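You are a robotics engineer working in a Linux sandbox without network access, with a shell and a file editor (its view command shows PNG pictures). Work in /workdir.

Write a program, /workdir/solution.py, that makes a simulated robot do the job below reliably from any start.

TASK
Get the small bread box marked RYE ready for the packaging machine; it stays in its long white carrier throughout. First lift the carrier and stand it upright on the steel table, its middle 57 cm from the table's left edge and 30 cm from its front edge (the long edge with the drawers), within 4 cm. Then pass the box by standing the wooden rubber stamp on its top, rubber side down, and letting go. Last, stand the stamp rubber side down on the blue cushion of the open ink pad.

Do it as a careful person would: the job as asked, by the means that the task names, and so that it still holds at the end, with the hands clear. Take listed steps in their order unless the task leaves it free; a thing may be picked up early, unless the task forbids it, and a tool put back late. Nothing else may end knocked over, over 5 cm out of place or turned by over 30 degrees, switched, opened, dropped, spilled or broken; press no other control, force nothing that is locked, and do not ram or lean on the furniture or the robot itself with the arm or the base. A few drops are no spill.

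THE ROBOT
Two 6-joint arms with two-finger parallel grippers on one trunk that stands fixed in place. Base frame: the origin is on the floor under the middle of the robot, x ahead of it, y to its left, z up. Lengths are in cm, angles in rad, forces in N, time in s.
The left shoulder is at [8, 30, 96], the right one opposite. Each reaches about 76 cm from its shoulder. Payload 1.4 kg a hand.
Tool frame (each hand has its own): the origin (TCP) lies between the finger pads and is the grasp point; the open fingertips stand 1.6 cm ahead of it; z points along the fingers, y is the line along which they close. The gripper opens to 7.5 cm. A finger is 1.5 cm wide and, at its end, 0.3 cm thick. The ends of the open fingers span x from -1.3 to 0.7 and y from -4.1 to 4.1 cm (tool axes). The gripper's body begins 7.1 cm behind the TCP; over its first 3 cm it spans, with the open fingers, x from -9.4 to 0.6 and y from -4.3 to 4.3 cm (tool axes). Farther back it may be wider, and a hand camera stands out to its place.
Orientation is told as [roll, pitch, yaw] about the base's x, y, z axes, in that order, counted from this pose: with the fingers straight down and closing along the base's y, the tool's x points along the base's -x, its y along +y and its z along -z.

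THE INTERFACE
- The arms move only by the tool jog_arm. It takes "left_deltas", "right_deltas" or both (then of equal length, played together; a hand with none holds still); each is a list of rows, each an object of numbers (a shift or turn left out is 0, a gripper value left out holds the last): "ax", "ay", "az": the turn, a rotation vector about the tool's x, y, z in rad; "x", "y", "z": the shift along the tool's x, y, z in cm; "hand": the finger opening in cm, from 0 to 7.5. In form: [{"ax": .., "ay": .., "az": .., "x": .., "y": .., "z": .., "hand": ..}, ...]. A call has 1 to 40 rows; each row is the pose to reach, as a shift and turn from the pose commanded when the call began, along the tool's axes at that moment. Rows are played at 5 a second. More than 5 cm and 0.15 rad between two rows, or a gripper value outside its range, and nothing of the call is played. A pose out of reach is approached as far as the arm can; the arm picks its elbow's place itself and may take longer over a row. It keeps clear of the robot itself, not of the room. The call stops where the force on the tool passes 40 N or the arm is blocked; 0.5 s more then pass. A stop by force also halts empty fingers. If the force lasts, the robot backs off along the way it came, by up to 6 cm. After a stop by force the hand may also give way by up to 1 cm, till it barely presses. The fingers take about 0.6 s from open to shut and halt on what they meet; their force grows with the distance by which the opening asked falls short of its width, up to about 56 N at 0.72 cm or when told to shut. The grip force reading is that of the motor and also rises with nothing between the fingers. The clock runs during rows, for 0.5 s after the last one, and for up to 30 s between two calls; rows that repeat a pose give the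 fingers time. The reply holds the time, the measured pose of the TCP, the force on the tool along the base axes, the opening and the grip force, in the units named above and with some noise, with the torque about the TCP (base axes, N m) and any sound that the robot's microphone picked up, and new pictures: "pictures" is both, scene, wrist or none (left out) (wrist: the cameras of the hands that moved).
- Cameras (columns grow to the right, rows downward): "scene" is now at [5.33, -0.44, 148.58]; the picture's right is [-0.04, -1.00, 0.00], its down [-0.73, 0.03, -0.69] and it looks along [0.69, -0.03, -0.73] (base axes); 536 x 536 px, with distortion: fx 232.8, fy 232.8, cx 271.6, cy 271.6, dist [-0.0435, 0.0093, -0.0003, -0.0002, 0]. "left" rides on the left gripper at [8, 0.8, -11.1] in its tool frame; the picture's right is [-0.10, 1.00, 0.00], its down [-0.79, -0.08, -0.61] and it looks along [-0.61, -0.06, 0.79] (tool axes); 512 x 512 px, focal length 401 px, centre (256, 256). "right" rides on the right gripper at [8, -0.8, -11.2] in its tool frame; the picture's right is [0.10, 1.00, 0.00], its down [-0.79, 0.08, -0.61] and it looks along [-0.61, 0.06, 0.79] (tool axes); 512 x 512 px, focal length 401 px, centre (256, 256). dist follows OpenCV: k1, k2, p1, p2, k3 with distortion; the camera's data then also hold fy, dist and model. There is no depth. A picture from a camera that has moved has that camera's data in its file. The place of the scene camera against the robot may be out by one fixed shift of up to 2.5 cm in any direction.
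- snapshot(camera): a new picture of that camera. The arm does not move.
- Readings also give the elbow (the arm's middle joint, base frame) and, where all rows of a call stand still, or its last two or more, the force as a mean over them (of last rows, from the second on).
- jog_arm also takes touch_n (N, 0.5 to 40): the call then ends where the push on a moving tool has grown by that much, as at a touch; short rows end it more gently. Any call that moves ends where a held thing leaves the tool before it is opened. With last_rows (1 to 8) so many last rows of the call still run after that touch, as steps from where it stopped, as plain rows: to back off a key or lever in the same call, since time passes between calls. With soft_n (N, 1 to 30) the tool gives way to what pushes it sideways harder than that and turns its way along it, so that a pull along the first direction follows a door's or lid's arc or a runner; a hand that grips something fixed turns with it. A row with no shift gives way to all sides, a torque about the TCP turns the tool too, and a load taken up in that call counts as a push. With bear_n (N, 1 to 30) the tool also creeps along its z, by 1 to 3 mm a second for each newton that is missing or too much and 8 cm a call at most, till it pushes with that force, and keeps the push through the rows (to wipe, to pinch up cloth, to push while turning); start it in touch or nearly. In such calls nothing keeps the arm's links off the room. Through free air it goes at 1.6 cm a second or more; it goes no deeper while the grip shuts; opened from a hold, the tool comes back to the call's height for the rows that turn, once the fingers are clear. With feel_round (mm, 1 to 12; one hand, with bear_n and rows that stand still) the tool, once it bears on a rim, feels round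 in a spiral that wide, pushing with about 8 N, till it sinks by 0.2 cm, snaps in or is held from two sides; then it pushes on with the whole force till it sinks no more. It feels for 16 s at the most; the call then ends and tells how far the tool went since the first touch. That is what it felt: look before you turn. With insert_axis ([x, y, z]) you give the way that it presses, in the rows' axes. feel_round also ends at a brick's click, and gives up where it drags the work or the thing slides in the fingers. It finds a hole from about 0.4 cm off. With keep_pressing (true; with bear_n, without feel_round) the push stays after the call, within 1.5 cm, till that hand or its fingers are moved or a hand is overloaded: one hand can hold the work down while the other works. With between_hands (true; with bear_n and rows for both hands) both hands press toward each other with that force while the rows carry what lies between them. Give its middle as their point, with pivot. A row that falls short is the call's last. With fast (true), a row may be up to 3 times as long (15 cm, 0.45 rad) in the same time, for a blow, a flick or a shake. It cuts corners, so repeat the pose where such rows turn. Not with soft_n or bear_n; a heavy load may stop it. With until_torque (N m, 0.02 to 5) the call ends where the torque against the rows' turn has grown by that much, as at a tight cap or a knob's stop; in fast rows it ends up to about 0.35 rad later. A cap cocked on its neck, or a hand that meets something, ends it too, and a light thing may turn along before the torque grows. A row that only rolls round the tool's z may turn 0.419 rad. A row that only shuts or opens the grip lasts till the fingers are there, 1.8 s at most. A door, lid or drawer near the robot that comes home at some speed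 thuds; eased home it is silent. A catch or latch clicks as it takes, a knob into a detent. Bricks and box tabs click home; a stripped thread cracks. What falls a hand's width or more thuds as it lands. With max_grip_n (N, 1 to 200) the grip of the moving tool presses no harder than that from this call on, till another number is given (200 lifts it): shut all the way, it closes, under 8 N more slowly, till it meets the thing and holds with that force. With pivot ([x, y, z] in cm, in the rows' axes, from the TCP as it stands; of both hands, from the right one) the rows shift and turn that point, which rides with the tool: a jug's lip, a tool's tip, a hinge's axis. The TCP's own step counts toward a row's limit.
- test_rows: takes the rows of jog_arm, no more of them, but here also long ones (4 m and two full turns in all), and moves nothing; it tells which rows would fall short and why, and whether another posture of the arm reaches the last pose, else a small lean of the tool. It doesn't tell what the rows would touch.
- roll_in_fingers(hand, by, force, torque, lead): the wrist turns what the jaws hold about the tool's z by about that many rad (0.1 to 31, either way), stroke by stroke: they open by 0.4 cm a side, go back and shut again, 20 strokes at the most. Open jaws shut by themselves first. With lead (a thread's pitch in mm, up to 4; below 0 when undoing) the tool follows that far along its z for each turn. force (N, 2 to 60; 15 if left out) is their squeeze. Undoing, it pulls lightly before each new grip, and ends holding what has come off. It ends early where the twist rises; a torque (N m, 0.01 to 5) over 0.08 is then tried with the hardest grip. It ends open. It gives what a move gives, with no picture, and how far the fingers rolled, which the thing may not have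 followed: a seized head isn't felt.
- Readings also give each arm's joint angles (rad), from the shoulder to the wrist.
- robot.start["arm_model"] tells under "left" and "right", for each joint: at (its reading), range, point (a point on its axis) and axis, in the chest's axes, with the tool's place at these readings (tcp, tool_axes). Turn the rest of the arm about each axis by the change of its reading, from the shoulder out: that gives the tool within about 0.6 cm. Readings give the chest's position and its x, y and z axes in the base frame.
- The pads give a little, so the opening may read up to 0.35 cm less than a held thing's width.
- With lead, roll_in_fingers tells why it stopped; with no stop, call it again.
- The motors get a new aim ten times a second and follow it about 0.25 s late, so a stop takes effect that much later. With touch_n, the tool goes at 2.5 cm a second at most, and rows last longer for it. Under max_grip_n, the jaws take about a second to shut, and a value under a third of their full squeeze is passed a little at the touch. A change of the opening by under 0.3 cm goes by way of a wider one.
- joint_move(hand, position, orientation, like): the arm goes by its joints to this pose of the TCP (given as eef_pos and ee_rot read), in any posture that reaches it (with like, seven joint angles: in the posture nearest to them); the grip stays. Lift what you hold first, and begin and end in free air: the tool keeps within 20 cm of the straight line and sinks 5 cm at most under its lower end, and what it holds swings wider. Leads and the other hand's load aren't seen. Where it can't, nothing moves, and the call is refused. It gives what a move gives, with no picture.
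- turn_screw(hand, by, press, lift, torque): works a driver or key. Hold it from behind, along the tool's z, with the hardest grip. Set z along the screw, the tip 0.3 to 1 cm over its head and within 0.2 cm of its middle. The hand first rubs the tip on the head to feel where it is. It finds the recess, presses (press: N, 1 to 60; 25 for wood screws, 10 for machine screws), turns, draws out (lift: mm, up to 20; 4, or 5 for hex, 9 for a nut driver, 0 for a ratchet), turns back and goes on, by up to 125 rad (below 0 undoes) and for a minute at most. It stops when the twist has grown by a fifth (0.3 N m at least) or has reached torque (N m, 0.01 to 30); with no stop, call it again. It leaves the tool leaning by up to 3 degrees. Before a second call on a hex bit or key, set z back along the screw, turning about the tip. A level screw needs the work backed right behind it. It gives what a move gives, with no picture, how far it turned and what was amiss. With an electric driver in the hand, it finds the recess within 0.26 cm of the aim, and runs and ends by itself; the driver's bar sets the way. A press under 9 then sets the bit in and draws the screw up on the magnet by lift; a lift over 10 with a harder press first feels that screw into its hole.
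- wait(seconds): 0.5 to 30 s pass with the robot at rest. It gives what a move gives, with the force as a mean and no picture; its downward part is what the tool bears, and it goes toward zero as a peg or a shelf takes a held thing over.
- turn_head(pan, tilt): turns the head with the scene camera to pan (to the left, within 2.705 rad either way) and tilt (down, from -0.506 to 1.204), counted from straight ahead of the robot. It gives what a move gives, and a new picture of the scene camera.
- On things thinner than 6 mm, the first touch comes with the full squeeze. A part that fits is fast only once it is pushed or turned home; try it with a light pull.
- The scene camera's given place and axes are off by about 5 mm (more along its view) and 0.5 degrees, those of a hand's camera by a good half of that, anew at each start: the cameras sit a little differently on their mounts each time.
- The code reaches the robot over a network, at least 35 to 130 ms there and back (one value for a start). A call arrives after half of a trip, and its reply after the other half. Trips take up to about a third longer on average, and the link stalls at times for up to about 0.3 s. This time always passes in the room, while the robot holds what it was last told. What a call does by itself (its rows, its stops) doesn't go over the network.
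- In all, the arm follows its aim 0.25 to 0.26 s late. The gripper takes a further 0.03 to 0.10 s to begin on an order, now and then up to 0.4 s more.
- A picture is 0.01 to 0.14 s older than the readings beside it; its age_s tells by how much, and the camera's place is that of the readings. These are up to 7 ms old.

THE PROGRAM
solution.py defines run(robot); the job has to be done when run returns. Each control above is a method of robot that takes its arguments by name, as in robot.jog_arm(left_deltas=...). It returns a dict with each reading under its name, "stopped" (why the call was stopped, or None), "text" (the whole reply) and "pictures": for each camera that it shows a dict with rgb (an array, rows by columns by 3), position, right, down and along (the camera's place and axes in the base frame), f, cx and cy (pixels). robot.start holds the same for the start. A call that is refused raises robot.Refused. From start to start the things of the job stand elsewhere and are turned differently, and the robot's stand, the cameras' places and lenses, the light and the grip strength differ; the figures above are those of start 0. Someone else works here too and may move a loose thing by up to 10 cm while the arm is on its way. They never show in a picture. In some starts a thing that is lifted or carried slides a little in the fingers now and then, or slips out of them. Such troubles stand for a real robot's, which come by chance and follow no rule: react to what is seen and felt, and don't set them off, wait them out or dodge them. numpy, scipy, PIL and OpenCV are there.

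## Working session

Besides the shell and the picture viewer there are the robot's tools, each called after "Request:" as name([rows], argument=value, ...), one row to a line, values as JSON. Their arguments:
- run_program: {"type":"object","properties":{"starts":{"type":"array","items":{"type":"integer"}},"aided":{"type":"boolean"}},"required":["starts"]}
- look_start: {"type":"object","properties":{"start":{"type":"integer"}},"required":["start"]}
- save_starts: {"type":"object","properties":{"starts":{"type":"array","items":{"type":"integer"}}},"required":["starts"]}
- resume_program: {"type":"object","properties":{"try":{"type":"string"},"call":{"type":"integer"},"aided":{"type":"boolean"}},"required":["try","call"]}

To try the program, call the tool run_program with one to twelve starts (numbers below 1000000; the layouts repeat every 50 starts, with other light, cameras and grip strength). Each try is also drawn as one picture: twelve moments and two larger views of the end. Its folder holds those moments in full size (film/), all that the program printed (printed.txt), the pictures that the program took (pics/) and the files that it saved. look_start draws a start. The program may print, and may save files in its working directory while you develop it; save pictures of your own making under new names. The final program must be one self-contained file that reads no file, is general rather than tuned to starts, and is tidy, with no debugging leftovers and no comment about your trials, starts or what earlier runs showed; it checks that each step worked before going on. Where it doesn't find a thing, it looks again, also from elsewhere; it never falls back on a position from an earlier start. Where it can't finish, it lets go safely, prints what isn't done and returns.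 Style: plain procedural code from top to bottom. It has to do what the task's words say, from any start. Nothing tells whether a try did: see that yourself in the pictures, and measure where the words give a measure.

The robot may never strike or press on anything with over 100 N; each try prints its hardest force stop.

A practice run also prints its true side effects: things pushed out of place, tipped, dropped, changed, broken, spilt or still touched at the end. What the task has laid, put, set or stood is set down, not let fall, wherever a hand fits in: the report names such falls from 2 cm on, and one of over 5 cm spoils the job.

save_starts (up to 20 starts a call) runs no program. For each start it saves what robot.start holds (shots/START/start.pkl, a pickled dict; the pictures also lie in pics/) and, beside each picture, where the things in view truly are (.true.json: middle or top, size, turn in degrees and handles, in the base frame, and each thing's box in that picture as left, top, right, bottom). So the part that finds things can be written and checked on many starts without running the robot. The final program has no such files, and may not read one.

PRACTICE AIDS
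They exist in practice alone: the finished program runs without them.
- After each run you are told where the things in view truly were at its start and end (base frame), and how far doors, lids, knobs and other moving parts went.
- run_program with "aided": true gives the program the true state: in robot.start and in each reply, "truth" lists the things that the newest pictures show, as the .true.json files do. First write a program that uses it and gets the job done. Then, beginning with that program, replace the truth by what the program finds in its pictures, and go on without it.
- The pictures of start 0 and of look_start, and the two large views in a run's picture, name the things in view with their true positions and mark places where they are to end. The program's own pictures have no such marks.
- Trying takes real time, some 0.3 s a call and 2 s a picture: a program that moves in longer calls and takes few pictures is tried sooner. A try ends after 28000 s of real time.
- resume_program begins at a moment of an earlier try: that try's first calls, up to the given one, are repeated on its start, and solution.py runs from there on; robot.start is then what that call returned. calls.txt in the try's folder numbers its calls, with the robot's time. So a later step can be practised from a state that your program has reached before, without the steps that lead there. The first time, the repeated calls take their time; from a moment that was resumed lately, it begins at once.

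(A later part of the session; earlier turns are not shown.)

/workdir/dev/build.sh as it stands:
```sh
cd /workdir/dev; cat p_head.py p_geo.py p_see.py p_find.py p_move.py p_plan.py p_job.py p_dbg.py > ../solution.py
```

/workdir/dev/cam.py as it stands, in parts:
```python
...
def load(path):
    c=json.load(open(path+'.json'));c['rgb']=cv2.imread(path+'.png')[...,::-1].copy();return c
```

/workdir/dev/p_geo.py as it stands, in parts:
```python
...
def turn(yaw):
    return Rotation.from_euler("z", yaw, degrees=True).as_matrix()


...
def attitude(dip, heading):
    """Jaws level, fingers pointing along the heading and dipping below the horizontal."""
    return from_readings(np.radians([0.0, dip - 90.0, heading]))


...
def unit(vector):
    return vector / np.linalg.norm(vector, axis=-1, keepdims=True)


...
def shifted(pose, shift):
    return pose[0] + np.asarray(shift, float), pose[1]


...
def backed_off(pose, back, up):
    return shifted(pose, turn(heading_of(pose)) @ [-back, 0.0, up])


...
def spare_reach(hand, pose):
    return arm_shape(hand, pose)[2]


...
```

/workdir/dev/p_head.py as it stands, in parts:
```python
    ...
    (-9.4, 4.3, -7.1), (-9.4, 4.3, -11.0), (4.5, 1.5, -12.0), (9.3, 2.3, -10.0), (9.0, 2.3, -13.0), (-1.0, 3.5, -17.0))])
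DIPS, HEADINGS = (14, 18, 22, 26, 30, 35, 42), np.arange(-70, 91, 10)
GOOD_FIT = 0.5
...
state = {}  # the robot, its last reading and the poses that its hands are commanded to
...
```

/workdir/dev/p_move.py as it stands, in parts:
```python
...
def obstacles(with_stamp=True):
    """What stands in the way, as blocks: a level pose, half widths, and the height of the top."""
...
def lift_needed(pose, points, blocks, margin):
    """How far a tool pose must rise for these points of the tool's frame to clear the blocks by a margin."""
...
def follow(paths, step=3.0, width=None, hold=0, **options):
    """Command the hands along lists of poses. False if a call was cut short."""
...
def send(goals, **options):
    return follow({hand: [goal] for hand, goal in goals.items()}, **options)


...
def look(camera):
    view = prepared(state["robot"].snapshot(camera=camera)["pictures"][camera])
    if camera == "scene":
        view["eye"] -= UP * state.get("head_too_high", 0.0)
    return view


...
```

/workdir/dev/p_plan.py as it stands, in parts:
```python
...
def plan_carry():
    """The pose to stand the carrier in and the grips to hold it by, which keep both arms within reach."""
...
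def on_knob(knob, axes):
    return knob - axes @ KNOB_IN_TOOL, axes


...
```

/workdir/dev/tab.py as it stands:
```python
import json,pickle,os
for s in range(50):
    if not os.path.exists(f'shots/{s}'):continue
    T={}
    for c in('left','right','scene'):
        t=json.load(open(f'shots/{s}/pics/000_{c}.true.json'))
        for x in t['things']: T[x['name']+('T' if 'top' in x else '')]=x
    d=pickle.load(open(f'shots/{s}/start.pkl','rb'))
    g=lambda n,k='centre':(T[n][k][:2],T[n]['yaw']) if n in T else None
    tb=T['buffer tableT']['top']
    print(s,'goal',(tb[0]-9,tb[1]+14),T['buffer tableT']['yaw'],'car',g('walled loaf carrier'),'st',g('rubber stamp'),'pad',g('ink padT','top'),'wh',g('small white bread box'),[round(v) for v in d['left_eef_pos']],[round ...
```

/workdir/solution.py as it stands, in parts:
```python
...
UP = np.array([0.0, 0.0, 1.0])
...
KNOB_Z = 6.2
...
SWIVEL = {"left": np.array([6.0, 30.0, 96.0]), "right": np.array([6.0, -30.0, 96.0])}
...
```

```bash
cd /workdir/dev; cat p_move.py p_plan.py
```

```text
# ---------------------------------------------------------------- keeping clear of things

def obstacles(with_stamp=True):
    """What stands in the way, as blocks: a level pose, half widths, and the height of the top."""
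    def block(frame, x, y, half, top):
        return (frame[0] + frame[1] @ [x, y, 0.0], frame[1]), np.array(half), TABLE_Z + top

    blocks = [block(box, 0, 0, [BOX_HALF, BOX_HALF], BOX_TOP) for box in scene.get("boxes", [])]
    if "table" in scene:
        blocks.append(block(scene["table"], 50, -100, [50, 100], 0.0))
    if "carrier" in scene:
        blocks.append(block(scene["carrier"], 0, 0, CARRIER_HALF, FRONT_WALL_TOP))
        blocks.append(block(scene["carrier"], 0, END_WALL_Y["right"], [CARRIER_HALF[0], 0.5], RIGHT_WALL_TOP))
    if "cushion" in scene:
        blocks.append(block(scene["cushion"], 0, 0, PAD_HALF, CUSHION_TOP + 0.2))
    if with_stamp and "stamp" in scene:
        foot, knob = scene["stamp"][0], knob_of(scene["stamp"])
        frame = (foot + knob) / 2, turn(bearing(knob - foot))
        blocks.append(block(frame, 0, 0, [gap((foot,), (knob,)) / 2 + 3, 3], max(knob[2], foot[2]) + 2 - TABLE_Z))
    return blocks


def lift_needed(pose, points, blocks, margin):
    """How far a tool pose must rise for these points of the tool's frame to clear the blocks by a margin."""
    points = pose[0] + points @ pose[1].T
    lift = -np.inf
    for frame, half, top in blocks:
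        over = np.all(np.abs((points - frame[0]) @ frame[1][:, :2]) < half + margin, axis=1)
        lift = max(lift, top + margin - points[over, 2].min(initial=np.inf))
    return lift


def hop(start, goal, points, blocks, margin=3.0):
    """Waypoints along the straight line from start to goal, raised just enough to pass over the blocks."""
    line = [between(start, goal, share) for share in np.linspace(0, 1, 21)]
    heights = np.array([pose[0][2] + max(lift_needed(pose, points, blocks, margin), 0) for pose in line])
    for first, last in itertools.combinations(range(len(line)), 2):
        chord = np.linspace(heights[first], heights[last], last - first + 1)
        heights[first:last + 1] = np.maximum(heights[first:last + 1], chord)
    return [(np.r_[pose[0][:2], height], pose[1]) for pose, height in zip(line, heights)] + [goal]


# ---------------------------------------------------------------- moving

def measured(hand):
    reading = state["reading"]
    return np.array(reading[hand + "_eef_pos"]), from_readings(reading[hand + "_ee_rot"])


def opening(hand):
    return state["reading"][hand + "_gripper_width"]


def paced(paths, step):
    """Poses along the hands' paths from where they are commanded now, a row's step apart at the most."""
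    paths = {hand: [state["aim"][hand]] + path for hand, path in paths.items()}
    lengths = np.max([[max(np.linalg.norm(b[0] - a[0]), 25 * Rotation.from_matrix(b[1] @ a[1].T).magnitude(), 1e-6)
                       for a, b in zip(path, path[1:])] for path in paths.values()], axis=0)
    marks = np.r_[0, np.cumsum(lengths)]
    stops = np.interp(np.linspace(0, marks[-1], int(marks[-1] / step) + 2)[1:], marks, np.arange(len(marks)))
    legs = np.minimum(stops.astype(int), len(lengths) - 1)
    return {hand: [between(path[leg], path[leg + 1], stop - leg) for leg, stop in zip(legs, stops)]
            for hand, path in paths.items()}


def follow(paths, step=3.0, width=None, hold=0, **options):
    """Command the hands along lists of poses. False if a call was cut short."""
    aim, grip = state["aim"], {} if width is None else {"hand": width}
    paths = {hand: path + path[-1:] * hold for hand, path in paced(paths, step).items()}
    for first in range(0, max(map(len, paths.values())), 40):
        for hand, path in paths.items():
            rows = [relative(aim[hand], pose) for pose in path[first:first + 40]]
            options[hand + "_deltas"] = [
                dict(zip(("x", "y", "z", "ax", "ay", "az"), [*shift, *Rotation.from_matrix(axes).as_rotvec()]), **grip)
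                for shift, axes in ((shift.tolist(), axes) for shift, axes in rows)]
        reading = state["reading"] = state["robot"].jog_arm(**options)
        for hand, path in paths.items():
            aim[hand] = path[first:first + 40][-1]
            fell_short = hand + " hand out of reach" in reading["text"] and spare_reach(hand, aim[hand]) < 0.3
            if reading["stopped"] or fell_short:
                aim[hand] = measured(hand)
        if reading["stopped"]:
            return False
    return True


def send(goals, **options):
    return follow({hand: [goal] for hand, goal in goals.items()}, **options)


def settle(goals, within):
    """Make up for what the soft joints fall short of their goals in free air."""
    for _ in range(3):
        errors = {hand: goal[0] - measured(hand)[0] for hand, goal in goals.items()}
        errors = {hand: error for hand, error in errors.items() if np.linalg.norm(error) > within}
        if not errors:
            break
        if any(np.linalg.norm(state["aim"][hand][0] - measured(hand)[0]) > 2.5 for hand in errors):
            return False
        if not send({hand: shifted(state["aim"][hand], 0.8 * error) for hand, error in errors.items()}, step=1.5):
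            return False
    return True


def travel(goals, step=3.5):
    """Take empty hands to their goals, over whatever is in the way."""
    return follow({hand: hop(state["aim"][hand], goal, HAND_POINTS, obstacles()) for hand, goal in goals.items()}, step)


def set_jaws(hands, width, **options):
    return send({hand: state["aim"][hand] for hand in hands}, width=width, hold=3, **options)


def let_go(hands):
    """Stop pushing on what is held, and open the jaws. A free hand rests where it is commanded to."""
    send({hand: measured(hand) for hand in hands}, step=1.5)
    set_jaws(hands, OPEN)
    state["aim"].update({hand: measured(hand) for hand in hands})


def park(hands=HANDS):
    """Take the hands up and aside, out of the head's view of the table."""
    goals = {hand: (np.array([28.0, 48.0 * side, 110.0]), attitude(35, 25 * side))
             for hand, side in zip(HANDS, (1, -1)) if hand in hands}
    for _ in range(2):
        goals = {hand: goal for hand, goal in goals.items() if np.linalg.norm(goal[0] - measured(hand)[0]) > 4}
        if goals:
            travel(goals)


# ---------------------------------------------------------------- looking

def look(camera):
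    view = prepared(state["robot"].snapshot(camera=camera)["pictures"][camera])
    if camera == "scene":
        view["eye"] -= UP * state.get("head_too_high", 0.0)
    return view


def levelled(hand, pose):
    """A level thing's pose as a hand saw it, freed of the tilt by which that hand's readings are off."""
    error, tcp = spin(np.cross(pose[1][:, 2], UP)), measured(hand)[0]
    return tcp + error @ (pose[0] - tcp), turn(yaw_of((None, error @ pose[1])))


def note_things(view):
    """Enter what this picture of the head shows into the scene."""
    if "head_too_high" not in state:
        table = table_corner(view)
        found = table and carrier_from_afar(view, table, height_spread=2.0)
        if not found:
            return {}
        state["head_too_high"] = found[0][0][2] - TABLE_Z
        view["eye"] -= UP * state["head_too_high"]
        scene["table"] = table_corner(view) or table
    seen = dict(zip(("carrier", "lid"), carrier_from_afar(view, scene["table"]) or ()))
    seen["cushion"] = cushion_from_afar(view, scene["table"])
    if "lid" in seen:
        seen["boxes"] = [box for box in loose_boxes(view, scene["table"]) if gap(box, seen["lid"]) > 9]
        seen["stamp"] = next(iter(stamp_from_afar(view, scene["table"], seen["boxes"] + [seen["lid"]])), None)
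    return {name: pose for name, pose in seen.items() if pose is not None}


def survey(*needed):
    """Look the table over with the hands aside, in further directions till all that is needed has been seen."""
    park()
    seen = {}
    for pan, tilt in HEAD_VIEWS:
        state["reading"] = state["robot"].turn_head(pan=pan, tilt=tilt)
        view = prepared(state["reading"]["pictures"]["scene"])
        view["eye"] -= UP * state.get("head_too_high", 0.0)
        seen = {**note_things(view), **seen}
        if all(name in seen for name in needed):
            break
    if "stamp" not in needed and "stamp" in scene and scene["stamp"][0][2] > TABLE_Z + 5:
        seen.pop("stamp", None)
    scene.update(seen)
    trace("survey", seen)
    return all(name in seen for name in needed)


# ---------------------------------------------------------------- carrying the carrier

def carrier_goal():
    return scene["table"][0] + scene["table"][1] @ [GOAL_FROM_FRONT, -GOAL_FROM_LEFT, 0.0]


def wall_grip(hand, dip):
    """A pinch on an end wall, in the carrier's frame, with the inner finger just over the front wall."""
    depth = np.interp(dip, (15, 35), (2.9, 4.2)) if hand == "left" else 4.0
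    slope = np.radians(dip)
    z = FRONT_WALL_TOP + (0.0 if hand == "left" else 0.4) - depth * np.tan(slope) + 0.65 / np.cos(slope)
    return np.array([FRONT_WALL_BACK + depth, END_WALL_Y[hand], z]), attitude(dip, 0)


def strain(spare):
    """The cost of a posture with so much reach to spare: a stretched arm is weak and inexact."""
    return 3.0 * np.exp(-spare / 1.2) if spare > 0.1 else np.inf


def plan_carry():
    """The pose to stand the carrier in and the grips to hold it by, which keep both arms within reach."""
    goal = carrier_goal()
    nearer = unit((SWIVEL["left"] - goal) * [1, 1, 0])
    others = [block for block in obstacles() if block[2] > TABLE_Z and gap(block[0], scene["carrier"]) > 19]
    rim = rectangle_outline(CARRIER_HALF)(UP)[::4, :3]
    plans = []
    for short, yaw in itertools.product(np.arange(0, 3.5, 0.4), range(-4, 17, 4)):
        end = goal + short * nearer, scene["table"][1] @ turn(yaw)
        cost = 0.4 * short ** 2 + 0.04 * abs(yaw) + sum(2.0 * (lift_needed(end, rim, others, m) > 0) for m in (0.5, 1.5))
        grips = {}
        for hand, dips, weight in (("left", (35, 30, 25, 20, 15), 0.04), ("right", (30, 20, 10), 0.015)):
            costs = [weight * (dips[0] - dip) + min(strain(spare_reach(hand, placed(end, wall_grip(hand, dip)))), 99)
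                     for dip in dips]
            cost, grips[hand] = cost + min(costs), wall_grip(hand, dips[np.argmin(costs)])
        plans.append((cost, end, grips))
    return min(plans, key=lambda plan: plan[0])[1:]


def carrier_by_hands():
    """Bring both hands before the carrier and measure it against each. None if it isn't found."""
    for back in (13.0, 16.0, 14.5):
        carrier = scene["carrier"]
        travel({hand: placed(carrier, (np.array([-back, y, 16.0]), attitude(37, 0)))
                for hand, y in zip(HANDS, (13.0, -12.5))})
        scene.update(zip(("carrier", "lid"), carrier_from_afar(look("scene"), scene["table"]) or ()))
        if gap(carrier, scene["carrier"]) < 2:
            seen = {hand: carrier_close(look(hand), scene["carrier"]) for hand in HANDS}
            if all(seen.values()) and gap(*seen.values()) < 7:
                return {hand: levelled(hand, pose) for hand, pose in seen.items()}
    return None


def pinch_walls(grips):
    """Take hold of both end walls."""
    seen = carrier_by_hands()
    trace("carrier by hands", seen)
    if seen is None:
        return False
    above = {hand: placed(seen[hand], shifted(grip, 3.0 * UP)) for hand, grip in grips.items()}
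    follow({hand: [shifted(state["aim"][hand], 1.5 * UP), backed_off(pose, 4.0, 2.8), pose]
            for hand, pose in above.items()}, step=2.0)
    if not settle(above, 0.5):
        return False
    send({hand: shifted(state["aim"][hand], -3.7 * UP) for hand in HANDS}, step=1.0)
    set_jaws(HANDS, 0.0, max_grip_n=200)
    return all(0.4 < opening(hand) < 1.3 for hand in HANDS)


def within_reach(frame, grips):
    """The frame, drawn toward the robot as far as the arms need in order to hold it."""
    nearer = unit((SWIVEL["left"] - frame[0]) * [1, 1, 0])
    for short in np.arange(0, 12, 0.2):
        trial = shifted(frame, nearer * short)
        if all(spare_reach(hand, placed(trial, grip)) > 0.15 for hand, grip in grips.items()):
            break
    return trial


def holding_walls():
    return [hand for hand in HANDS if opening(hand) > 0.4]


def lift_and_stand(end):
    """Carry the pinched carrier low over the table and stand it down. False if a hand lost it."""
    start = scene["carrier"]
    held = {hand: relative(start, measured(hand)) for hand in HANDS}
    legs = int(gap(start, end) / 6) + 1
    way = [shifted(between(start, end, leg / legs), CARRY_HEIGHT * UP) for leg in range(legs + 1)]
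    trim = dict.fromkeys(HANDS, 0.0)
    for frame in [shifted(start, 2.0 * UP)] + way + [shifted(end, 1.5 * UP)]:
        frame = within_reach(frame, held)
        goals = {hand: placed(frame, held[hand]) for hand in HANDS}
        send({hand: shifted(against_sag(hand, goal, LOAD_PER_HAND), trim[hand] * UP) for hand, goal in goals.items()},
             step=1.5)
        trace("carry", None)
        if len(holding_walls()) < 2:
            break
        for hand, goal in goals.items():
            trim[hand] = np.clip(trim[hand] + 0.4 * (goal[0][2] - measured(hand)[0][2]), -1.5, 2.0)
    holders = holding_walls()
    scene["carrier"] = (np.r_[frame[0][:2], TABLE_Z], frame[1])
    for _ in range(2):
        high = [hand for hand in holding_walls() if measured(hand)[0][2] > TABLE_Z + held[hand][0][2] + 0.5]
        down = {hand: (np.r_[measured(hand)[0][:2], TABLE_Z + held[hand][0][2] - 0.5], measured(hand)[1])
                for hand in holding_walls()}
        if high:
            send(down, step=0.8)
    return len(holders) == 2


def release_walls():
    let_go(HANDS)
    follow({hand: [backed_off(measured(hand), 2.0, 4.5), backed_off(measured(hand), 12.0, 7.0)] for hand in HANDS},
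           step=2.0)


def place_carrier():
    """The first step. True once the carrier has been lifted and stands in its place."""
    lifted, allowed = False, 0.0
    for attempt in range(8):
        if lifted and gap(scene["carrier"], (carrier_goal(),)) < allowed:
            return True
        end, grips = plan_carry()
        trace("carry plan", (end, grips))
        if pinch_walls(grips):
            carried = lift_and_stand(end)
            lifted = True
            allowed = min(gap(end, (carrier_goal(),)) + (1.8 if carried else 1.2) + 0.2 * attempt, 3.6)
        release_walls()
        if not survey("carrier"):
            return False
    return lifted and gap(scene["carrier"], (carrier_goal(),)) < 3.8


# ---------------------------------------------------------------- planning the stamp's way

def knob_of(stamp):
    return stamp[0] + stamp[1] @ (KNOB_Z * UP)


def on_knob(knob, axes):
    return knob - axes @ KNOB_IN_TOOL, axes


def stance_costs(hand, foot, blocks):
    """For each dip and heading, the cost of holding the stamp with this hand while it stands at this place."""
    costs = np.full((len(DIPS), len(HEADINGS)), np.inf)
    for (row, dip), (column, heading) in itertools.product(enumerate(DIPS), enumerate(HEADINGS)):
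        askew = heading - bearing(foot - SWIVEL[hand])
        if abs(askew) > 48:
            continue
        pose = on_knob(foot + KNOB_Z * UP, attitude(dip, heading))
        cost = strain(spare_reach(hand, shifted(pose, 2.0 * UP))) + 0.0006 * askew ** 2 + 0.003 * (dip - 38) ** 2
        if np.isfinite(cost):
            poses = pose, backed_off(pose, 4.0, 0.5), backed_off(pose, 8.0, 2.5)
            for margin, penalty in ((3.0, 0.5), (2.0, 1.5), (1.0, np.inf)):
                if all(lift_needed(each, HAND_POINTS, blocks, margin) <= 0 for each in poses):
                    break
                cost += penalty
            costs[row, column] = cost
    return costs


def free_spots(blocks):
    """Places near the table's front where the stamp can be stood down on its way."""
    table = scene["table"]
    spots = [table[0] + table[1] @ [x, -y, 0.0] for x in (6.0, 12.0) for y in np.arange(20.0, 70.0, 9.0)]
    raised = [block for block in blocks if block[2] > TABLE_Z]
    return [spot for spot in spots if lift_needed((spot, np.eye(3)), np.zeros((1, 3)), raised, 6.0) < 0]


def plan_stamp(passed):
    """The first pick and place of the cheapest way to the box's lid, unless it is passed, and on to the cushion.

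    The knob is round, so each move may turn the stamp; in the end it has to lie along the cushion.
    """
    stamp, lid, cushion = scene["stamp"], scene["lid"], scene.get("cushion")
    blocks = obstacles(with_stamp=False)
    places = [("here", stamp[0], 0.0)] + [("table", spot, 0.0) for spot in free_spots(blocks)]
    if not passed:
        places += [("lid", lid[0], 0.0)] + [("lid", lid[0] + off * unit((SWIVEL[hand] - lid[0]) * [1, 1, 0]), off ** 2 / 4)
                                            for hand in HANDS for off in (1.4, 2.7)]
    if cushion:
        places.append(("cushion", cushion[0], 0.0))
    kinds = np.array([kind for kind, _, _ in places])
    stances = np.array([[stance_costs(hand, foot, blocks) for _, foot, _ in places] for hand in HANDS])
    turns = np.rint((HEADINGS - HEADINGS[:, None]) / 10).astype(int) % 18
    # moves[hand, from, to, dip, heading at the pick, heading at the place]
    moves = stances[:, :, None, :, :, None] + stances[:, None, :, :, None, :] + 3.0
    moves += np.array([extra for _, _, extra in places])[:, None, None, None]
    moves[:, :, 0] = np.inf
    by_turn = np.stack([moves[..., turns == k].min(axis=(0, 3, 4), initial=np.inf) for k in range(18)], axis=-1)
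    onward = (np.arange(18)[:, None] + np.arange(18)) % 18

    def costs_on(arrived, through):
        """For each place and turn so far, the cost still to come for a stamp that has just been stood there."""
        costs = arrived
        for _ in range(3):
            leaving = (by_turn[:, :, None] + costs[:, onward]).min(axis=(1, 3))
            costs = np.where(np.isin(kinds, through)[:, None], leaving, arrived)
        return costs, leaving

    to_come = np.full((len(places), 18), np.inf)
    if cushion:
        askew = np.abs(wrap(yaw_of(stamp) + 10 * np.arange(18) - yaw_of(cushion)))
        to_come[-1] = np.where(askew < 11, 0.1 * askew, np.inf)
    to_come, leaving = costs_on(to_come, ["table"])
    if not passed:
        to_come = costs_on(np.where((kinds == "lid")[:, None], np.minimum(leaving, 100.0), np.inf), ["table"])[0]
    first = moves[:, 0] + to_come[:, turns][:, None]
    if not np.isfinite(first.min()):
        return None
    hand, place, dip, pick, put = np.unravel_index(first.argmin(), first.shape)
    trace("stamp plan", (HANDS[hand], places[place][0], places[place][1], DIPS[dip], HEADINGS[pick], HEADINGS[put], first.min()))
    return HANDS[hand], *places[place][:2], DIPS[dip], HEADINGS[pick], HEADINGS[put]
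```

```bash
cd /workdir/dev; cat p_job.py p_dbg.py lib.py t_plan.py
```

```text
# ---------------------------------------------------------------- moving the stamp

def sight_target(hand, kind, foot, axes):
    """Measure with the empty hand where the stamp is to stand. Gives that place and the target's pose, or None."""
    if kind == "cushion":
        for back, up in ((4.5, 0.5), (4.5, 0.5), (9.0, 2.0)):
            guess = scene["cushion"]
            travel({hand: backed_off(on_knob(foot + KNOB_Z * UP, axes), back, up)})
            cushion = cushion_close(look(hand), guess, 4.5)
            trace("cushion close", cushion)
            if cushion:
                cushion = levelled(hand, cushion)
                return cushion[0], cushion
        return None
    if kind == "lid":
        carrier = scene["carrier"]
        pose = backed_off((np.r_[foot[:2], TABLE_Z + 15.5], attitude(37, heading_of((foot, axes)))), 15.0, 0.0)
        travel({hand: pose})
        seen = carrier_close(look(hand), carrier)
        trace("carrier close", seen)
        if seen:
            return foot + levelled(hand, seen)[0] - carrier[0], None
    return foot, None


def pick_stamp(hand, axes):
    """Close in on the knob, looking again at each step, and grip it. Gives the stamp's pose in the tool, or None."""
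    expected = scene["stamp"]
    heading = heading_of((None, axes))
    travel({hand: backed_off(on_knob(knob_of(expected), attitude(40, heading)), 11.0, 6.5)})
    stamp, quality = standing_stamp_close(look(hand), expected[0], 5.0)
    trace("stamp first", (stamp, quality))
    if quality < GOOD_FIT or gap(stamp, expected) > 5.5:
        return None
    stamp = levelled(hand, stamp)
    goal = backed_off(on_knob(knob_of(stamp), axes), 3.5, 1.2)
    follow({hand: [backed_off(goal, 3.0, 1.5), goal]}, step=2.0)
    stamp, quality = standing_stamp_close(look(hand), stamp[0], 2.5)
    for _ in range(5):
        trace("stamp near", (stamp, quality))
        if quality < GOOD_FIT:
            break
        error = knob_of(stamp) - placed(measured(hand), (KNOB_IN_TOOL, axes))[0]
        if np.all(np.abs(error @ axes) < [0.45, 0.4, 0.7]):
            seen = relative(measured(hand), stamp)
            set_jaws([hand], 0.0, max_grip_n=45)
            if 2.3 < opening(hand) < 3.5:
                return seen
            let_go([hand])
            break
        goal = shifted(measured(hand), error)
        if not (send({hand: shifted(state["aim"][hand], error)}, step=1.5) and settle({hand: goal}, 0.3)):
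            break
        stamp, quality = stamp_again(look(hand), stamp)
    send({hand: backed_off(state["aim"][hand], 8.0, 3.0)}, step=2.0)
    return None


def holding_stamp(hand):
    return opening(hand) > 1.0


def stamp_in_tool(hand, held):
    """The held stamp's pose in the tool's frame, measured anew, since it may have slid."""
    stamp, quality = stamp_again(look(hand), placed(measured(hand), held))
    trace("stamp held", (stamp, quality))
    return relative(measured(hand), stamp) if quality > GOOD_FIT else held


def carry_stamp(hand, held, goal):
    points = np.vstack([HAND_POINTS, held[0] + rectangle_outline(BLOCK_HALF)(UP)[::3, :3] @ held[1].T])
    follow({hand: hop(state["aim"][hand], goal, points, obstacles(with_stamp=False), 2.8)}, step=2.5)
    return holding_stamp(hand)


def lower_onto(hand, goal):
    """Go down in short steps, keeping over the goal, until the hand no longer follows."""
    for step in range(9):
        before = measured(hand)[0]
        aside = np.clip(0.7 * (goal[0] - before) * [1, 1, 0], -1.5, 1.5)
        if not send({hand: shifted(state["aim"][hand], aside - UP)}, step=0.7):
            return
        after = measured(hand)[0]
        if step and before[2] - after[2] < 0.5 and after[2] < goal[0][2] + 2.0:
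            return


def put_stamp(hand, held, foot, axes, yaw=None):
    """Carry the held stamp to a place and stand it there, turned to a yaw if one is given. Gives its pose, or None."""
    def tool_pose(held):
        upright = axes @ held[1]
        lean = np.cross(upright[:, 2], UP)
        lean *= max(1 - 0.12 / max(np.linalg.norm(lean), 1e-6), 0)
        twist = 0.0 if yaw is None else np.clip(wrap(yaw - yaw_of((None, upright))), -15, 15)
        turned = turn(twist) @ spin(lean) @ axes
        return foot - turned @ held[0], turned

    if not carry_stamp(hand, held, shifted(tool_pose(held), 3.2 * UP)):
        return None
    held = stamp_in_tool(hand, held)
    goal = tool_pose(held)
    send({hand: shifted(goal, 2.6 * UP)}, step=1.5)
    lower_onto(hand, goal)
    trace("lowered", None)
    if not holding_stamp(hand):
        return None
    stamp = placed(measured(hand), held)
    let_go([hand])
    return stamp


def rests_on_cushion(stamp, cushion, eye):
    """Whether the whole rubber is on the cushion, by one picture of both."""
    height = (stamp[0] - cushion[0]) @ cushion[1][:, 2]
    sight = stamp[0] - eye
    foot, axes = relative(cushion, (stamp[0] - 0.6 * sight * height / (sight @ cushion[1][:, 2]), stamp[1]))
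    overhang = np.abs(foot[:2]) + np.abs(axes[:2, :2]) @ RUBBER_HALF - CUSHION_HALF
    trace("on cushion", (foot, yaw_of((foot, axes)), height, overhang))
    return abs(height) < 0.9 and overhang.max() < -0.15


def move_stamp(hand, kind, foot, dip, pick_heading, put_heading):
    """One pick and place. Gives what the stamp is then seen to stand on, or None if it has to be looked for."""
    park([other for other in HANDS if other != hand])
    axes = attitude(dip, put_heading)
    target = sight_target(hand, kind, foot, axes)
    held = target and pick_stamp(hand, attitude(dip, pick_heading))
    if not held:
        return None
    place, cushion = target
    if kind == "table":
        place = foot + UP * (placed(measured(hand), held)[0][2] - scene["stamp"][0][2])
    send({hand: shifted(state["aim"][hand], 3.0 * UP)}, step=1.5)
    del scene["stamp"]
    stamp = None
    if holding_stamp(hand):
        stamp = put_stamp(hand, stamp_in_tool(hand, held), place, axes, cushion and yaw_of(cushion))
    if stamp is None:
        let_go([hand])
        send({hand: backed_off(state["aim"][hand], 3.0, 7.0)}, step=2.0)
        return None
    send({hand: backed_off(state["aim"][hand], 8.0, 1.5)}, step=2.0)
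    view = look(hand)
    stamp, quality = standing_stamp_close(view, stamp[0], 2.5)
    trace("stamp put", (stamp, quality))
    if quality < GOOD_FIT:
        return None
    off = (levelled(hand, stamp)[0] - place) * [1, 1, 0]
    scene["stamp"] = foot + off, turn(yaw_of(stamp))
    if kind == "cushion":
        cushion = cushion_close(view, cushion, 2.0, stamp)
        return kind if cushion and rests_on_cushion(stamp, cushion, view["eye"]) else "pad"
    if kind == "lid" and np.abs(relative(scene["lid"], scene["stamp"])[0][:2]).max() > 4.0:
        return "carrier"
    return kind


def bring_stamp(kind):
    """Stand the stamp on the lid or on the cushion, by as many moves as that takes."""
    for _ in range(10):
        if "stamp" not in scene and not survey("carrier", "stamp"):
            return False
        if tilt_of(scene["stamp"]) > 45:
            trace("STAMP LIES", None)
            return False
        plan = plan_stamp(passed=kind == "cushion")
        if plan is None:
            return False
        outcome = move_stamp(*plan)
        if outcome == kind:
            return True
        if outcome is None:
            if not survey("carrier") or "stamp" not in scene:
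                continue
    return False


# ---------------------------------------------------------------- the job

def do_job():
    """Gives what is left undone, or None."""
    send({hand: shifted(measured(hand), 9.0 * UP) for hand in HANDS})
    send({hand: (np.r_[measured(hand)[0][:2], 110.0], attitude(35, 0)) for hand in HANDS})
    if not survey("carrier"):
        return "the table and the carrier were not found"
    if not place_carrier():
        return "the carrier is not in its place, and the box is not passed"
    if not bring_stamp("lid"):
        return "the box is not passed, and the stamp is not on the ink pad"
    if not survey("carrier", "cushion") or not bring_stamp("cushion"):
        return "the stamp is not on the ink pad"
    return None


def run(robot):
    scene.clear()
    state.clear()
    state.update(robot=robot, reading=robot.start)
    state["aim"] = {hand: measured(hand) for hand in HANDS}
    undone = do_job()
    park()
    print("Not done: " + undone if undone else "Done.")


# ---------------------------------------------------------------- development only
import pickle, traceback
DEBUG = 0
LOG, TRACE, TRUTH, LINES = [], [], {}, []
def fmt(x):
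    if isinstance(x, dict): return '{' + ', '.join('%s: %s' % (k, fmt(v)) for k, v in x.items()) + '}'
    if isinstance(x, tuple) and len(x) == 2 and getattr(x[1], 'shape', 0) == (3, 3):
        return '<%.1f %.1f %.1f y%.0f t%.0f>' % (*x[0], yaw_of(x), tilt_of(x))
    if isinstance(x, (tuple, list)): return '(' + ', '.join(map(fmt, x)) + ')'
    if isinstance(x, np.ndarray): return str(x.round(2).tolist())
    if isinstance(x, (float, np.floating)): return '%.2f' % x
    return str(x)
def trace(name, value):
    TRACE.append((len(LOG) - 1, name, value)); LINES.append('>> %s %s' % (name, fmt(value)))
class Spy:
    def __init__(self, robot):
        self.robot = robot; self.start = robot.start; self.Refused = robot.Refused
        self.note('start', {}, robot.start)
    def note(self, name, kw, r):
        LOG.append((name, {k: v for k, v in r.items() if k != 'pictures'}, list(r.get('pictures') or {}), dict(state.get('aim', {}))))
        n = len(LOG) - 1
        if name == 'jog_arm':
            for h in HANDS:
                if h + '_deltas' in kw:
                    R = from_readings(r[h + '_ee_rot'])
                    LINES.append('#%d %s %s dip %.0f hd %.0f q %.2f Fz %.0f w %.2f t %.0f' % (n, h[0], fmt(np.round(r[h + '_eef_pos'], 1)), np.degrees(np.arcsin(-R[2, 2])), bearing(np.cross(R[:, 1], UP)), r[h + '_joint angles'][3], r[h + '_force'][2], r[h + '_gripper_width'], r['clock']))
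        elif name != 'start':
            LINES.append('#%d %s %s' % (n, name, list(kw.values())))
        for l in r['text'].split('\n'):
            if not l.startswith(('clock', 'left_', 'right_', 'chest', 'head', 'stops so far', 'taken')) and 'joints allow' not in l: LINES.append('   TEXT ' + l[:170])
        for t in r.get('truth', []):
            key = t['name'] + ('T' if 'top' in t else '')
            if key in ('walled loaf carrier', 'rubber stamp', 'ink padT', 'small white bread box', 'bread block'):
                now = (t.get('centre') or t['top'], t['yaw'], t.get('tilt'))
                if TRUTH.get(key) != now: LINES.append('      = %s %s y%s t%s' % (key, *now))
                TRUTH[key] = now
    def __getattr__(self, name):
        def call(**kw):
            r = getattr(self.robot, name)(**kw); self.note(name, kw, r); return r
        return call
_run = run
def run(robot):
    try: _run(Spy(robot))
    except Exception:
        LINES.append(traceback.format_exc()); print('CRASH', traceback.format_exc()[-400:])
    finally:
        pickle.dump(LOG, open('log.pkl', 'wb')); pickle.dump(TRACE, open('trace.pkl', 'wb')); open('log.txt', 'w').write('\n'.join(LINES) + '\n')
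import os,glob,json,pickle,time,sys
D=os.path.dirname(os.path.abspath(__file__))
for _f in ('p_head','p_geo','p_see','p_find','p_move','p_plan','p_job'):
    if os.path.exists(D+'/'+_f+'.py'): exec(compile(open(D+'/'+_f+'.py').read(),_f+'.py','exec'))
def shot(path):
    c=json.load(open(path+'.json'));c['rgb']=cv2.imread(path+'.png')[...,::-1].copy();return c
def frames(run):
    """(index, camera, path, reading, truth dict so far)"""
    L=pickle.load(open(run+'/log.pkl','rb'));files=sorted(glob.glob(run+'/pics/*.png'))
    groups={}
    for f in files: groups.setdefault(os.path.basename(f)[:3],[]).append(f[:-4])
    keys=sorted(groups);k=0;T={};last=None;out=[]
    for i,(name,r,pics,aim) in enumerate(L):
        if 'left_eef_pos' in r: last=r
        now={t['name']+('T' if 'top' in t else ''):t for t in r.get('truth',[])}
        T=dict(T,**now)
        if pics:
            g=groups[keys[k]];k+=1
            for cam in pics:
                p=[f for f in g if f.endswith(cam)]
                if p: out.append((i,cam,p[0],last,T,now))
    return out
def draw(im,px,col=(0,255,0),z=1):
    for u,v in px.reshape(-1,2): cv2.circle(im,(int((u+.5)*z*16-8),int((v+.5)*z*16-8)),16,col,-1,cv2.LINE_AA,4)
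def sheet(ims,cols,out=D+'/m.png'):
    ims=list(ims)
    while len(ims)%cols: ims.append(ims[0]*0)
    cv2.imwrite(out,np.vstack([np.hstack(ims[i:i+cols]) for i in range(0,len(ims),cols)]))
def crop(s,px,size=300,label='',flip=True,pad=1.25,more=()):
    c=(px.max(0)+px.min(0))/2;h=max((px.max(0)-px.min(0)).max()*pad/2,12);z=size/(2*h);sg=-1 if flip else 1
    M=np.array([[sg*z,0,size/2-sg*z*c[0]],[0,sg*z,size/2-sg*z*c[1]]])
    im=cv2.warpAffine(s['rgb'][...,::-1].copy(),M,(size,size),flags=cv2.INTER_CUBIC)
    draw(im,px@M[:,:2].T+M[:,2])
    for m in more: draw(im,m@M[:,:2].T+M[:,2],(255,0,255))
    for i,l in enumerate(label.split('\n')): cv2.putText(im,l,(3,13+14*i),0,.42,(0,0,0),3); cv2.putText(im,l,(3,13+14*i),0,.42,(0,255,255),1)
    return im
DEBUG=int(os.environ.get('DEBUG',0))
def trace(*a): pass
from lib import *
import lib
for k in map(int,sys.argv[1:]):
    t=json.load(open('../shots/%d/pics/000_scene.true.json'%k));t=t if isinstance(t,list) else t['things']
    T={x['name']+('T' if 'top' in x else ''):x for x in t}
    if not all(n in T for n in ('ink padT','rubber stamp')): continue
    P=lambda n,z:(np.r_[(T[n].get('centre') or T[n]['top'])[:2],z],turn(T[n]['yaw']))
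    scene.clear();scene.update(table=(np.array(T['buffer tableT']['top'])+[-39,71,0],np.eye(3)),carrier=P('walled loaf carrier',86),cushion=P('ink padT',87.4),stamp=P('rubber stamp',86),boxes=[P(n,86) for n in('small white bread box','bread block') if n in T])
    t0=time.time();end,g=plan_carry();out='%2d goal %s short %.1f yaw %.0f dips %s sp %s |'%(k,carrier_goal()[:2],gap(end,(carrier_goal(),)),yaw_of(end),[round(np.degrees(np.arcsin(-x[1][2,2]))) for x in g.values()],[round(float(spare_reach(h,placed(end,x))),1) for h,x in g.items()])
    scene['carrier']=end;scene['lid']=(end[0]+LID_IN_CARRIER,end[1]);passed=False
    for n in range(6):
        p=plan_stamp(passed)
        if p is None: out+=' NONE';break
        sp=min(spare_reach(p[0],on_knob(f+UP*8.3,attitude(p[3],h))) for f,h in((scene['stamp'][0],p[4]),(p[2],p[5])))
        out+=' %s>%s d%d %d/%d (%.1f)'%(p[0][0],p[1][:3],*p[3:],sp)+('off%.1f'%gap((p[2],),scene['lid']) if p[1]=='lid' else '')
        scene['stamp']=(p[2],scene['stamp'][1]@turn(p[5]-p[4]));passed|=p[1]=='lid'
        if p[1]=='cushion':break
    print(out,'%.0fs'%(time.time()-t0))
```

```bash
cd /workdir/dev; sed -i "s/turn(T\[n\]\['yaw'\]))/turn(T[n].get('yaw',0)))/" t_plan.py; sed -i "s/t\['yaw'\], t.get/t.get('yaw'), t.get/" p_dbg.py; (python3 t_plan.py $(seq 0 2 29) > /tmp/a.txt 2>&1 &  python3 t_plan.py $(seq 1 2 29) > /tmp/b.txt 2>&1; wait); sort -n /tmp/a.txt /tmp/b.txt; cat ../shots/1/pics/000_scene.true.json | head -c 2500
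```

```text
 0 goal [ 71. -25.] short 1.2 yaw 0 dips [15, 30] sp [0.9, 5.2] | r>lid d30 40/10 (1.6)off1.4 r>tab d26 0/30 (3.1) l>cus d35 -40/0 (6.9) 2s
 1 goal [ 81. -15.] short 2.8 yaw 8 dips [15, 10] sp [0.2, 1.7] | NONE 1s
 2 goal [ 71. -15.] short 0.0 yaw 0 dips [20, 30] sp [3.6, 5.9] | r>lid d22 40/10 (2.5)off1.4 r>tab d22 10/30 (2.5) l>cus d35 -40/0 (9.7) 2s
 3 goal [ 66. -10.] short 0.0 yaw 0 dips [35, 30] sp [4.5, 10.6] | r>lid d30 60/10 (2.4)off1.4 r>tab d30 20/10 (2.6) l>cus d35 -50/0 (7.7) 2s
 4 goal [ 66. -10.] short 0.0 yaw 0 dips [35, 30] sp [4.5, 10.6] | r>lid d30 60/10 (2.4)off1.4 r>tab d30 20/30 (2.6) l>cus d30 0/-20 (3.4) 2s
 5 goal [ 71. -25.] short 1.2 yaw 0 dips [15, 30] sp [0.9, 5.2] | r>lid d26 30/20 (2.6)off1.4 r>tab d26 -10/30 (2.6) l>cus d35 -70/0 (3.4) 2s
 7 goal [ 66. -15.] short 0.0 yaw 0 dips [30, 30] sp [4.1, 10.5] | r>lid d35 60/10 (1.7)off1.4 r>tab d30 20/20 (3.7) l>cus d35 -50/-10 (10.7) 2s
 8 goal [ 66. -15.] short 0.0 yaw 0 dips [30, 30] sp [4.1, 10.5] | r>lid d30 50/20 (2.5)off0.0 r>tab d30 10/30 (2.5) l>cus d35 -50/10 (10.7) 2s
 9 goal [66. -5.] short 0.0 yaw 0 dips [35, 30] sp [6.3, 10.2] | r>lid d26 40/30 (2.5)off1.4 r>tab d26 20/30 (2.6) l>cus d35 -60/10 (11.1) 2s
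10 goal [ 66. -10.] short 0.0 yaw 0 dips [35, 30] sp [4.5, 10.6] | r>lid d22 40/0 (2.3)off1.4 r>tab d30 30/30 (2.2) l>cus d35 0/-30 (8.5) 2s
11 goal [ 66. -10.] short 0.0 yaw 0 dips [35, 30] sp [4.5, 10.6] | r>lid d30 30/30 (2.2)off1.4 r>cus d26 0/70 (2.5) 1s
12 goal [ 66. -10.] short 0.0 yaw 0 dips [35, 30] sp [4.5, 10.6] | l>tab d35 10/-50 (14.1) r>lid d30 30/20 (2.6)off1.4 r>tab d30 20/30 (2.6) l>cus d35 -50/0 (13.7) 2s
13 goal [ 71. -25.] short 0.8 yaw 4 dips [15, 20] sp [0.6, 6.6] | r>lid d26 10/20 (2.3)off1.4 r>cus d26 -10/30 (2.1) 1s
14 goal [ 71. -15.] short 0.0 yaw 0 dips [20, 30] sp [3.6, 5.9] | r>lid d22 30/0 (2.1)off1.4 r>tab d22 20/0 (2.4) l>cus d35 -30/-40 (6.0) 1s
15 goal [ 66. -15.] short 0.0 yaw 0 dips [30, 30] sp [4.1, 10.5] | r>lid d30 60/10 (2.5)off0.0 r>tab d30 20/20 (2.5) l>cus d35 -40/0 (10.4) 2s
16 goal [ 71. -15.] short 0.0 yaw 0 dips [20, 30] sp [3.6, 5.9] | r>lid d22 50/10 (2.5)off1.4 r>cus d22 10/50 (2.5) 1s
17 goal [ 71. -15.] short 0.0 yaw 0 dips [20, 30] sp [3.6, 5.9] | l>tab d35 10/-60 (7.2) r>lid d22 30/10 (2.5)off1.4 r>tab d22 20/30 (2.4) l>cus d35 -10/-20 (10.1) 2s
18 goal [ 71. -10.] short 0.0 yaw 0 dips [25, 30] sp [4.0, 6.0] | r>lid d18 30/10 (2.6)off1.4 r>tab d22 20/30 (1.4) l>cus d35 10/-20 (8.8) 1s
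19 goal [ 76. -20.] short 2.0 yaw 4 dips [15, 20] sp [0.8, 4.1] | r>lid d18 40/0 (2.5)off2.7 r>cus d22 20/30 (1.1) 1s
21 goal [ 66. -10.] short 0.0 yaw 0 dips [35, 30] sp [4.5, 10.6] | r>lid d30 70/10 (2.4)off1.4 r>tab d30 20/10 (2.6) l>cus d35 -40/-20 (7.3) 2s
22 goal [ 61. -10.] short 0.0 yaw 0 dips [35, 30] sp [8.6, 15.1] | r>lid d35 60/20 (3.4)off0.0 r>tab d35 20/50 (3.4) l>cus d35 -50/-10 (12.8) 2s
23 goal [ 61. -15.] short 0.0 yaw 0 dips [35, 30] sp [6.2, 15.0] | r>lid d35 80/0 (4.1)off0.0 r>cus d30 20/40 (0.5) 1s
25 goal [ 66. -10.] short 0.0 yaw 0 dips [35, 30] sp [4.5, 10.6] | r>lid d30 40/30 (2.2)off1.4 r>cus d26 10/60 (2.1) 1s
26 goal [ 71. -15.] short 0.0 yaw 0 dips [20, 30] sp [3.6, 5.9] | r>lid d22 50/10 (2.5)off1.4 r>tab d22 20/30 (2.4) l>cus d35 10/-30 (5.3) 2s
28 goal [ 66. -20.] short 0.0 yaw 0 dips [25, 30] sp [3.3, 9.8] | r>lid d35 60/0 (2.4)off1.4 r>tab d35 10/30 (2.6) l>cus d35 -20/-20 (9.3) 2s
29 goal [71. -5.] short 0.0 yaw 0 dips [30, 30] sp [3.8, 5.6] | r>lid d18 40/30 (2.2)off2.7 r>tab d22 20/30 (1.1) l>cus d35 -60/20 (7.8) 1s
{"time_s": 0.0, "things": [{"name": "walled loaf carrier", "centre": [58.2, -15.1, 92.9], "size": [14.6, 38.7, 13.8], "yaw": 0.0, "tilt": 0, "foot_top_z": [86.0, 99.8], "box": [260, 228, 386, 284]}, {"name": "buffer table", "top": [90.0, -29.0, 86.0], "size": [136.0, 35.0], "yaw": -90.0}, {"name": "rubber stamp", "centre": [55.0, 20.2, 89.9], "size": [6.2, 3.2, 7.8], "yaw": -166.0, "tilt": 0, "foot_top_z": [86.0, 93.8], "handles": [[55.0, 20.2, 92.1]], "box": [205, 259, 219, 283]}, {"name": "small rye bread box", "centre": [58.7, -15.0, 92.0], "size": [12.0, 12.0, 11.0], "yaw": -90.0, "tilt": 0, "foot_top_z": [86.5, 97.5], "box": [300, 231, 347, 281]}, {"name": "ink pad", "top": [72.4, 24.5, 87.4], "size": [9.6, 5.8], "yaw":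 176.0}, {"name": "ink pad", "centre": [72.2, 20.9, 86.8], "size": [11.0, 14.4, 1.6], "yaw": 176.0, "tilt": 0, "foot_top_z": [86.0, 87.6], "box": [197, 228, 241, 252]}, {"name": "tool drawer", "centre": [67.5, 6.0, 74.3], "handles": [[49.2, 6.0, 75.0]], "moves": "slides", "axis": [-1.0, 0.0, 0.0], "now": 0.0, "shut_open": [0.0, 36.0], "box": [186, 292, 331, 311]}]}
```

```bash
cd /workdir/dev; cat > t_p1.py <<'E'
from lib import *
k=1
t=json.load(open('../shots/%d/pics/000_scene.true.json'%k))['things']
T={x['name']+('T' if 'top' in x else ''):x for x in t}
P=lambda n,z:(np.r_[(T[n].get('centre') or T[n]['top'])[:2],z],turn(T[n].get('yaw',0)))
scene.update(table=(np.array(T['buffer tableT']['top'])+[-39,71,0],np.eye(3)),carrier=P('walled loaf carrier',86),cushion=P('ink padT',87.4),stamp=P('rubber stamp',86),boxes=[])
end,g=plan_carry();scene['carrier']=end;lid=end[0]+end[1]@LID_IN_CARRIER
print(end[0],lid)
B=obstacles(False)
for off in (0,1.4,2.7):
    f=lid+off*unit((SWIVEL['right']-lid)*[1,1,0])
    for d in (0,6,10,14,18,22):
        pose=on_knob(f+UP*KNOB_Z,attitude(d,10))
        print(off,d,round(spare_reach('right',shifted(pose,2*UP)),1),round(spare_reach('right',pose),1),[round(lift_needed(pose,HAND_POINTS,B,m),1) for m in (1,2,3)])
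E
python3 t_p1.py; python3 tab.py 2>/dev/null | head -40
```

```text
[ 78.59901981 -13.55941188  86.        ] [ 79.08023653 -13.39079853  97.5       ]
0 0 0.1 0.6 [np.float64(-4.0), np.float64(5.6), np.float64(6.6)]
0 6 -1.1 -0.5 [np.float64(-3.7), np.float64(-2.7), np.float64(5.6)]
0 10 -2.1 -1.5 [np.float64(-3.6), np.float64(-2.6), np.float64(-1.6)]
0 14 -3.2 -2.5 [np.float64(-3.4), np.float64(-2.4), np.float64(-1.4)]
0 18 -4.4 -3.7 [np.float64(-3.3), np.float64(-2.3), np.float64(-1.3)]
0 22 -5.7 -5.0 [np.float64(-3.2), np.float64(-2.2), np.float64(-1.2)]
1.4 0 1.5 2.0 [np.float64(-4.0), np.float64(-3.0), np.float64(6.6)]
1.4 6 0.2 0.8 [np.float64(-3.7), np.float64(-2.7), np.float64(-1.7)]
1.4 10 -0.8 -0.1 [np.float64(-3.6), np.float64(-2.6), np.float64(-1.6)]
1.4 14 -1.9 -1.2 [np.float64(-3.4), np.float64(-2.4), np.float64(-1.4)]
1.4 18 -3.1 -2.4 [np.float64(-3.3), np.float64(-2.3), np.float64(-1.3)]
1.4 22 -4.5 -3.7 [np.float64(-3.2), np.float64(-2.2), np.float64(-1.2)]
2.7 0 2.7 3.2 [np.float64(-4.0), np.float64(-3.0), np.float64(-2.0)]
2.7 6 1.4 2.1 [np.float64(-3.7), np.float64(-2.7), np.float64(-1.7)]
2.7 10 0.4 1.1 [np.float64(-3.6), np.float64(-2.6), np.float64(-1.6)]
2.7 14 -0.7 0.0 [np.float64(-3.4), np.float64(-2.4), np.float64(-1.4)]
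2.7 18 -1.9 -1.2 [np.float64(-3.3), np.float64(-2.3), np.float64(-1.3)]
2.7 22 -3.3 -2.5 [np.float64(-3.2), np.float64(-2.2), np.float64(-1.2)]
```

```bash
cd /workdir/dev; python3 - <<'E'
import re
s=open('p_head.py').read()
s=s.replace("DIPS, HEADINGS = (14, 18,","DIPS, HEADINGS = (4, 9, 14, 18,")
open('p_head.py','w').write(s)
s=open('p_job.py').read()
s=s.replace("""    send({hand: backed_off(state["aim"][hand], 8.0, 1.5)}, step=2.0)
    view = look(hand)
""","""    clear = backed_off(state["aim"][hand], 8.0, 1.5)
    follow({hand: [backed_off(state["aim"][hand], 5.0, 1.0), (clear[0], attitude(max(dip, 30), put_heading))]}, step=2.0)
    view = look(hand)
""")
open('p_job.py','w').write(s)
E
python3 t_plan.py 1 19 29; bash build.sh; cd ..; python3 -c "import solution"
```

```text
 1 goal [ 81. -15.] short 2.8 yaw 8 dips [15, 10] sp [0.2, 1.7] | r>lid d9 30/10 (0.7)off2.7 r>tab d9 10/20 (0.7) l>cus d30 0/-10 (2.8) 2s
19 goal [ 76. -20.] short 2.0 yaw 4 dips [15, 20] sp [0.8, 4.1] | r>lid d18 40/0 (2.5)off2.7 r>cus d22 20/30 (1.1) 1s
29 goal [71. -5.] short 0.0 yaw 0 dips [30, 30] sp [3.8, 5.6] | r>lid d18 40/30 (2.2)off2.7 r>tab d22 20/30 (1.1) l>cus d35 -60/20 (7.8) 2s
```

Request:
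run_program(starts=[3], aided=true)

```text
start 3: the program ran to its end; ended at 224 s after 134 calls; force stops 0; side effects: none; picture: runs/009_start3/film.png
truly, at the start (base frame, cm): walled loaf carrier middle [44.6, -10.1, 92.9], turned 0.0 degrees; buffer table top [75.0, -24.0, 86.0], turned -90.0 degrees; rubber stamp middle [40.4, 27.9, 89.9], turned 102.0 degrees; small rye bread box middle [45.1, -10.0, 92.0], turned -90.0 degrees; ink pad top [60.2, 29.2, 87.4], turned 96.0 degrees; supply drawer middle [52.5, -59.0, 74.3], slid to 0.0 (shut 0.0, open 36.0); ink pad middle [56.6, 28.8, 86.8], turned 96.0 degrees; tool drawer middle [52.5, 11.0, 74.3], slid to 0.0 (shut 0.0, open 36.0); bread block middle [75.0, -45.0, 91.9]; small white bread box middle [72.1, 31.0, 91.5], turned -92.0 degrees; writing pad middle [75.0, -65.0, 86.4], turned -94.0 degrees
truly, at the end (base frame, cm): walled loaf carrier middle [66.2, -9.7, 92.9], turned 0.0 degrees; buffer table top [75.0, -24.0, 86.0], turned -90.0 degrees; rubber stamp middle [60.2, 29.0, 91.3], turned 95.0 degrees; small rye bread box middle [66.6, -9.6, 92.0], turned -90.0 degrees; ink pad top [60.2, 29.2, 87.4], turned 96.0 degrees; ink pad middle [56.6, 28.8, 86.8], turned 96.0 degrees; supply drawer middle [52.5, -59.0, 74.3], slid to 0.0 (shut 0.0, open 36.0)
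truly, parts that move: supply drawer slides from 0 (shut) to 360 (open) mm: 0 at the start, 0 to 0 on the way, 0 at the end; tool drawer slides from 0 (shut) to 360 (open) mm: 0 at the start, 0 to 0 on the way, 0 at the end; feed pusher slides from 0 (shut) to 1280 (open) mm: 0 at the start, 0 to 0 on the way, 0 at the end
Done.
```

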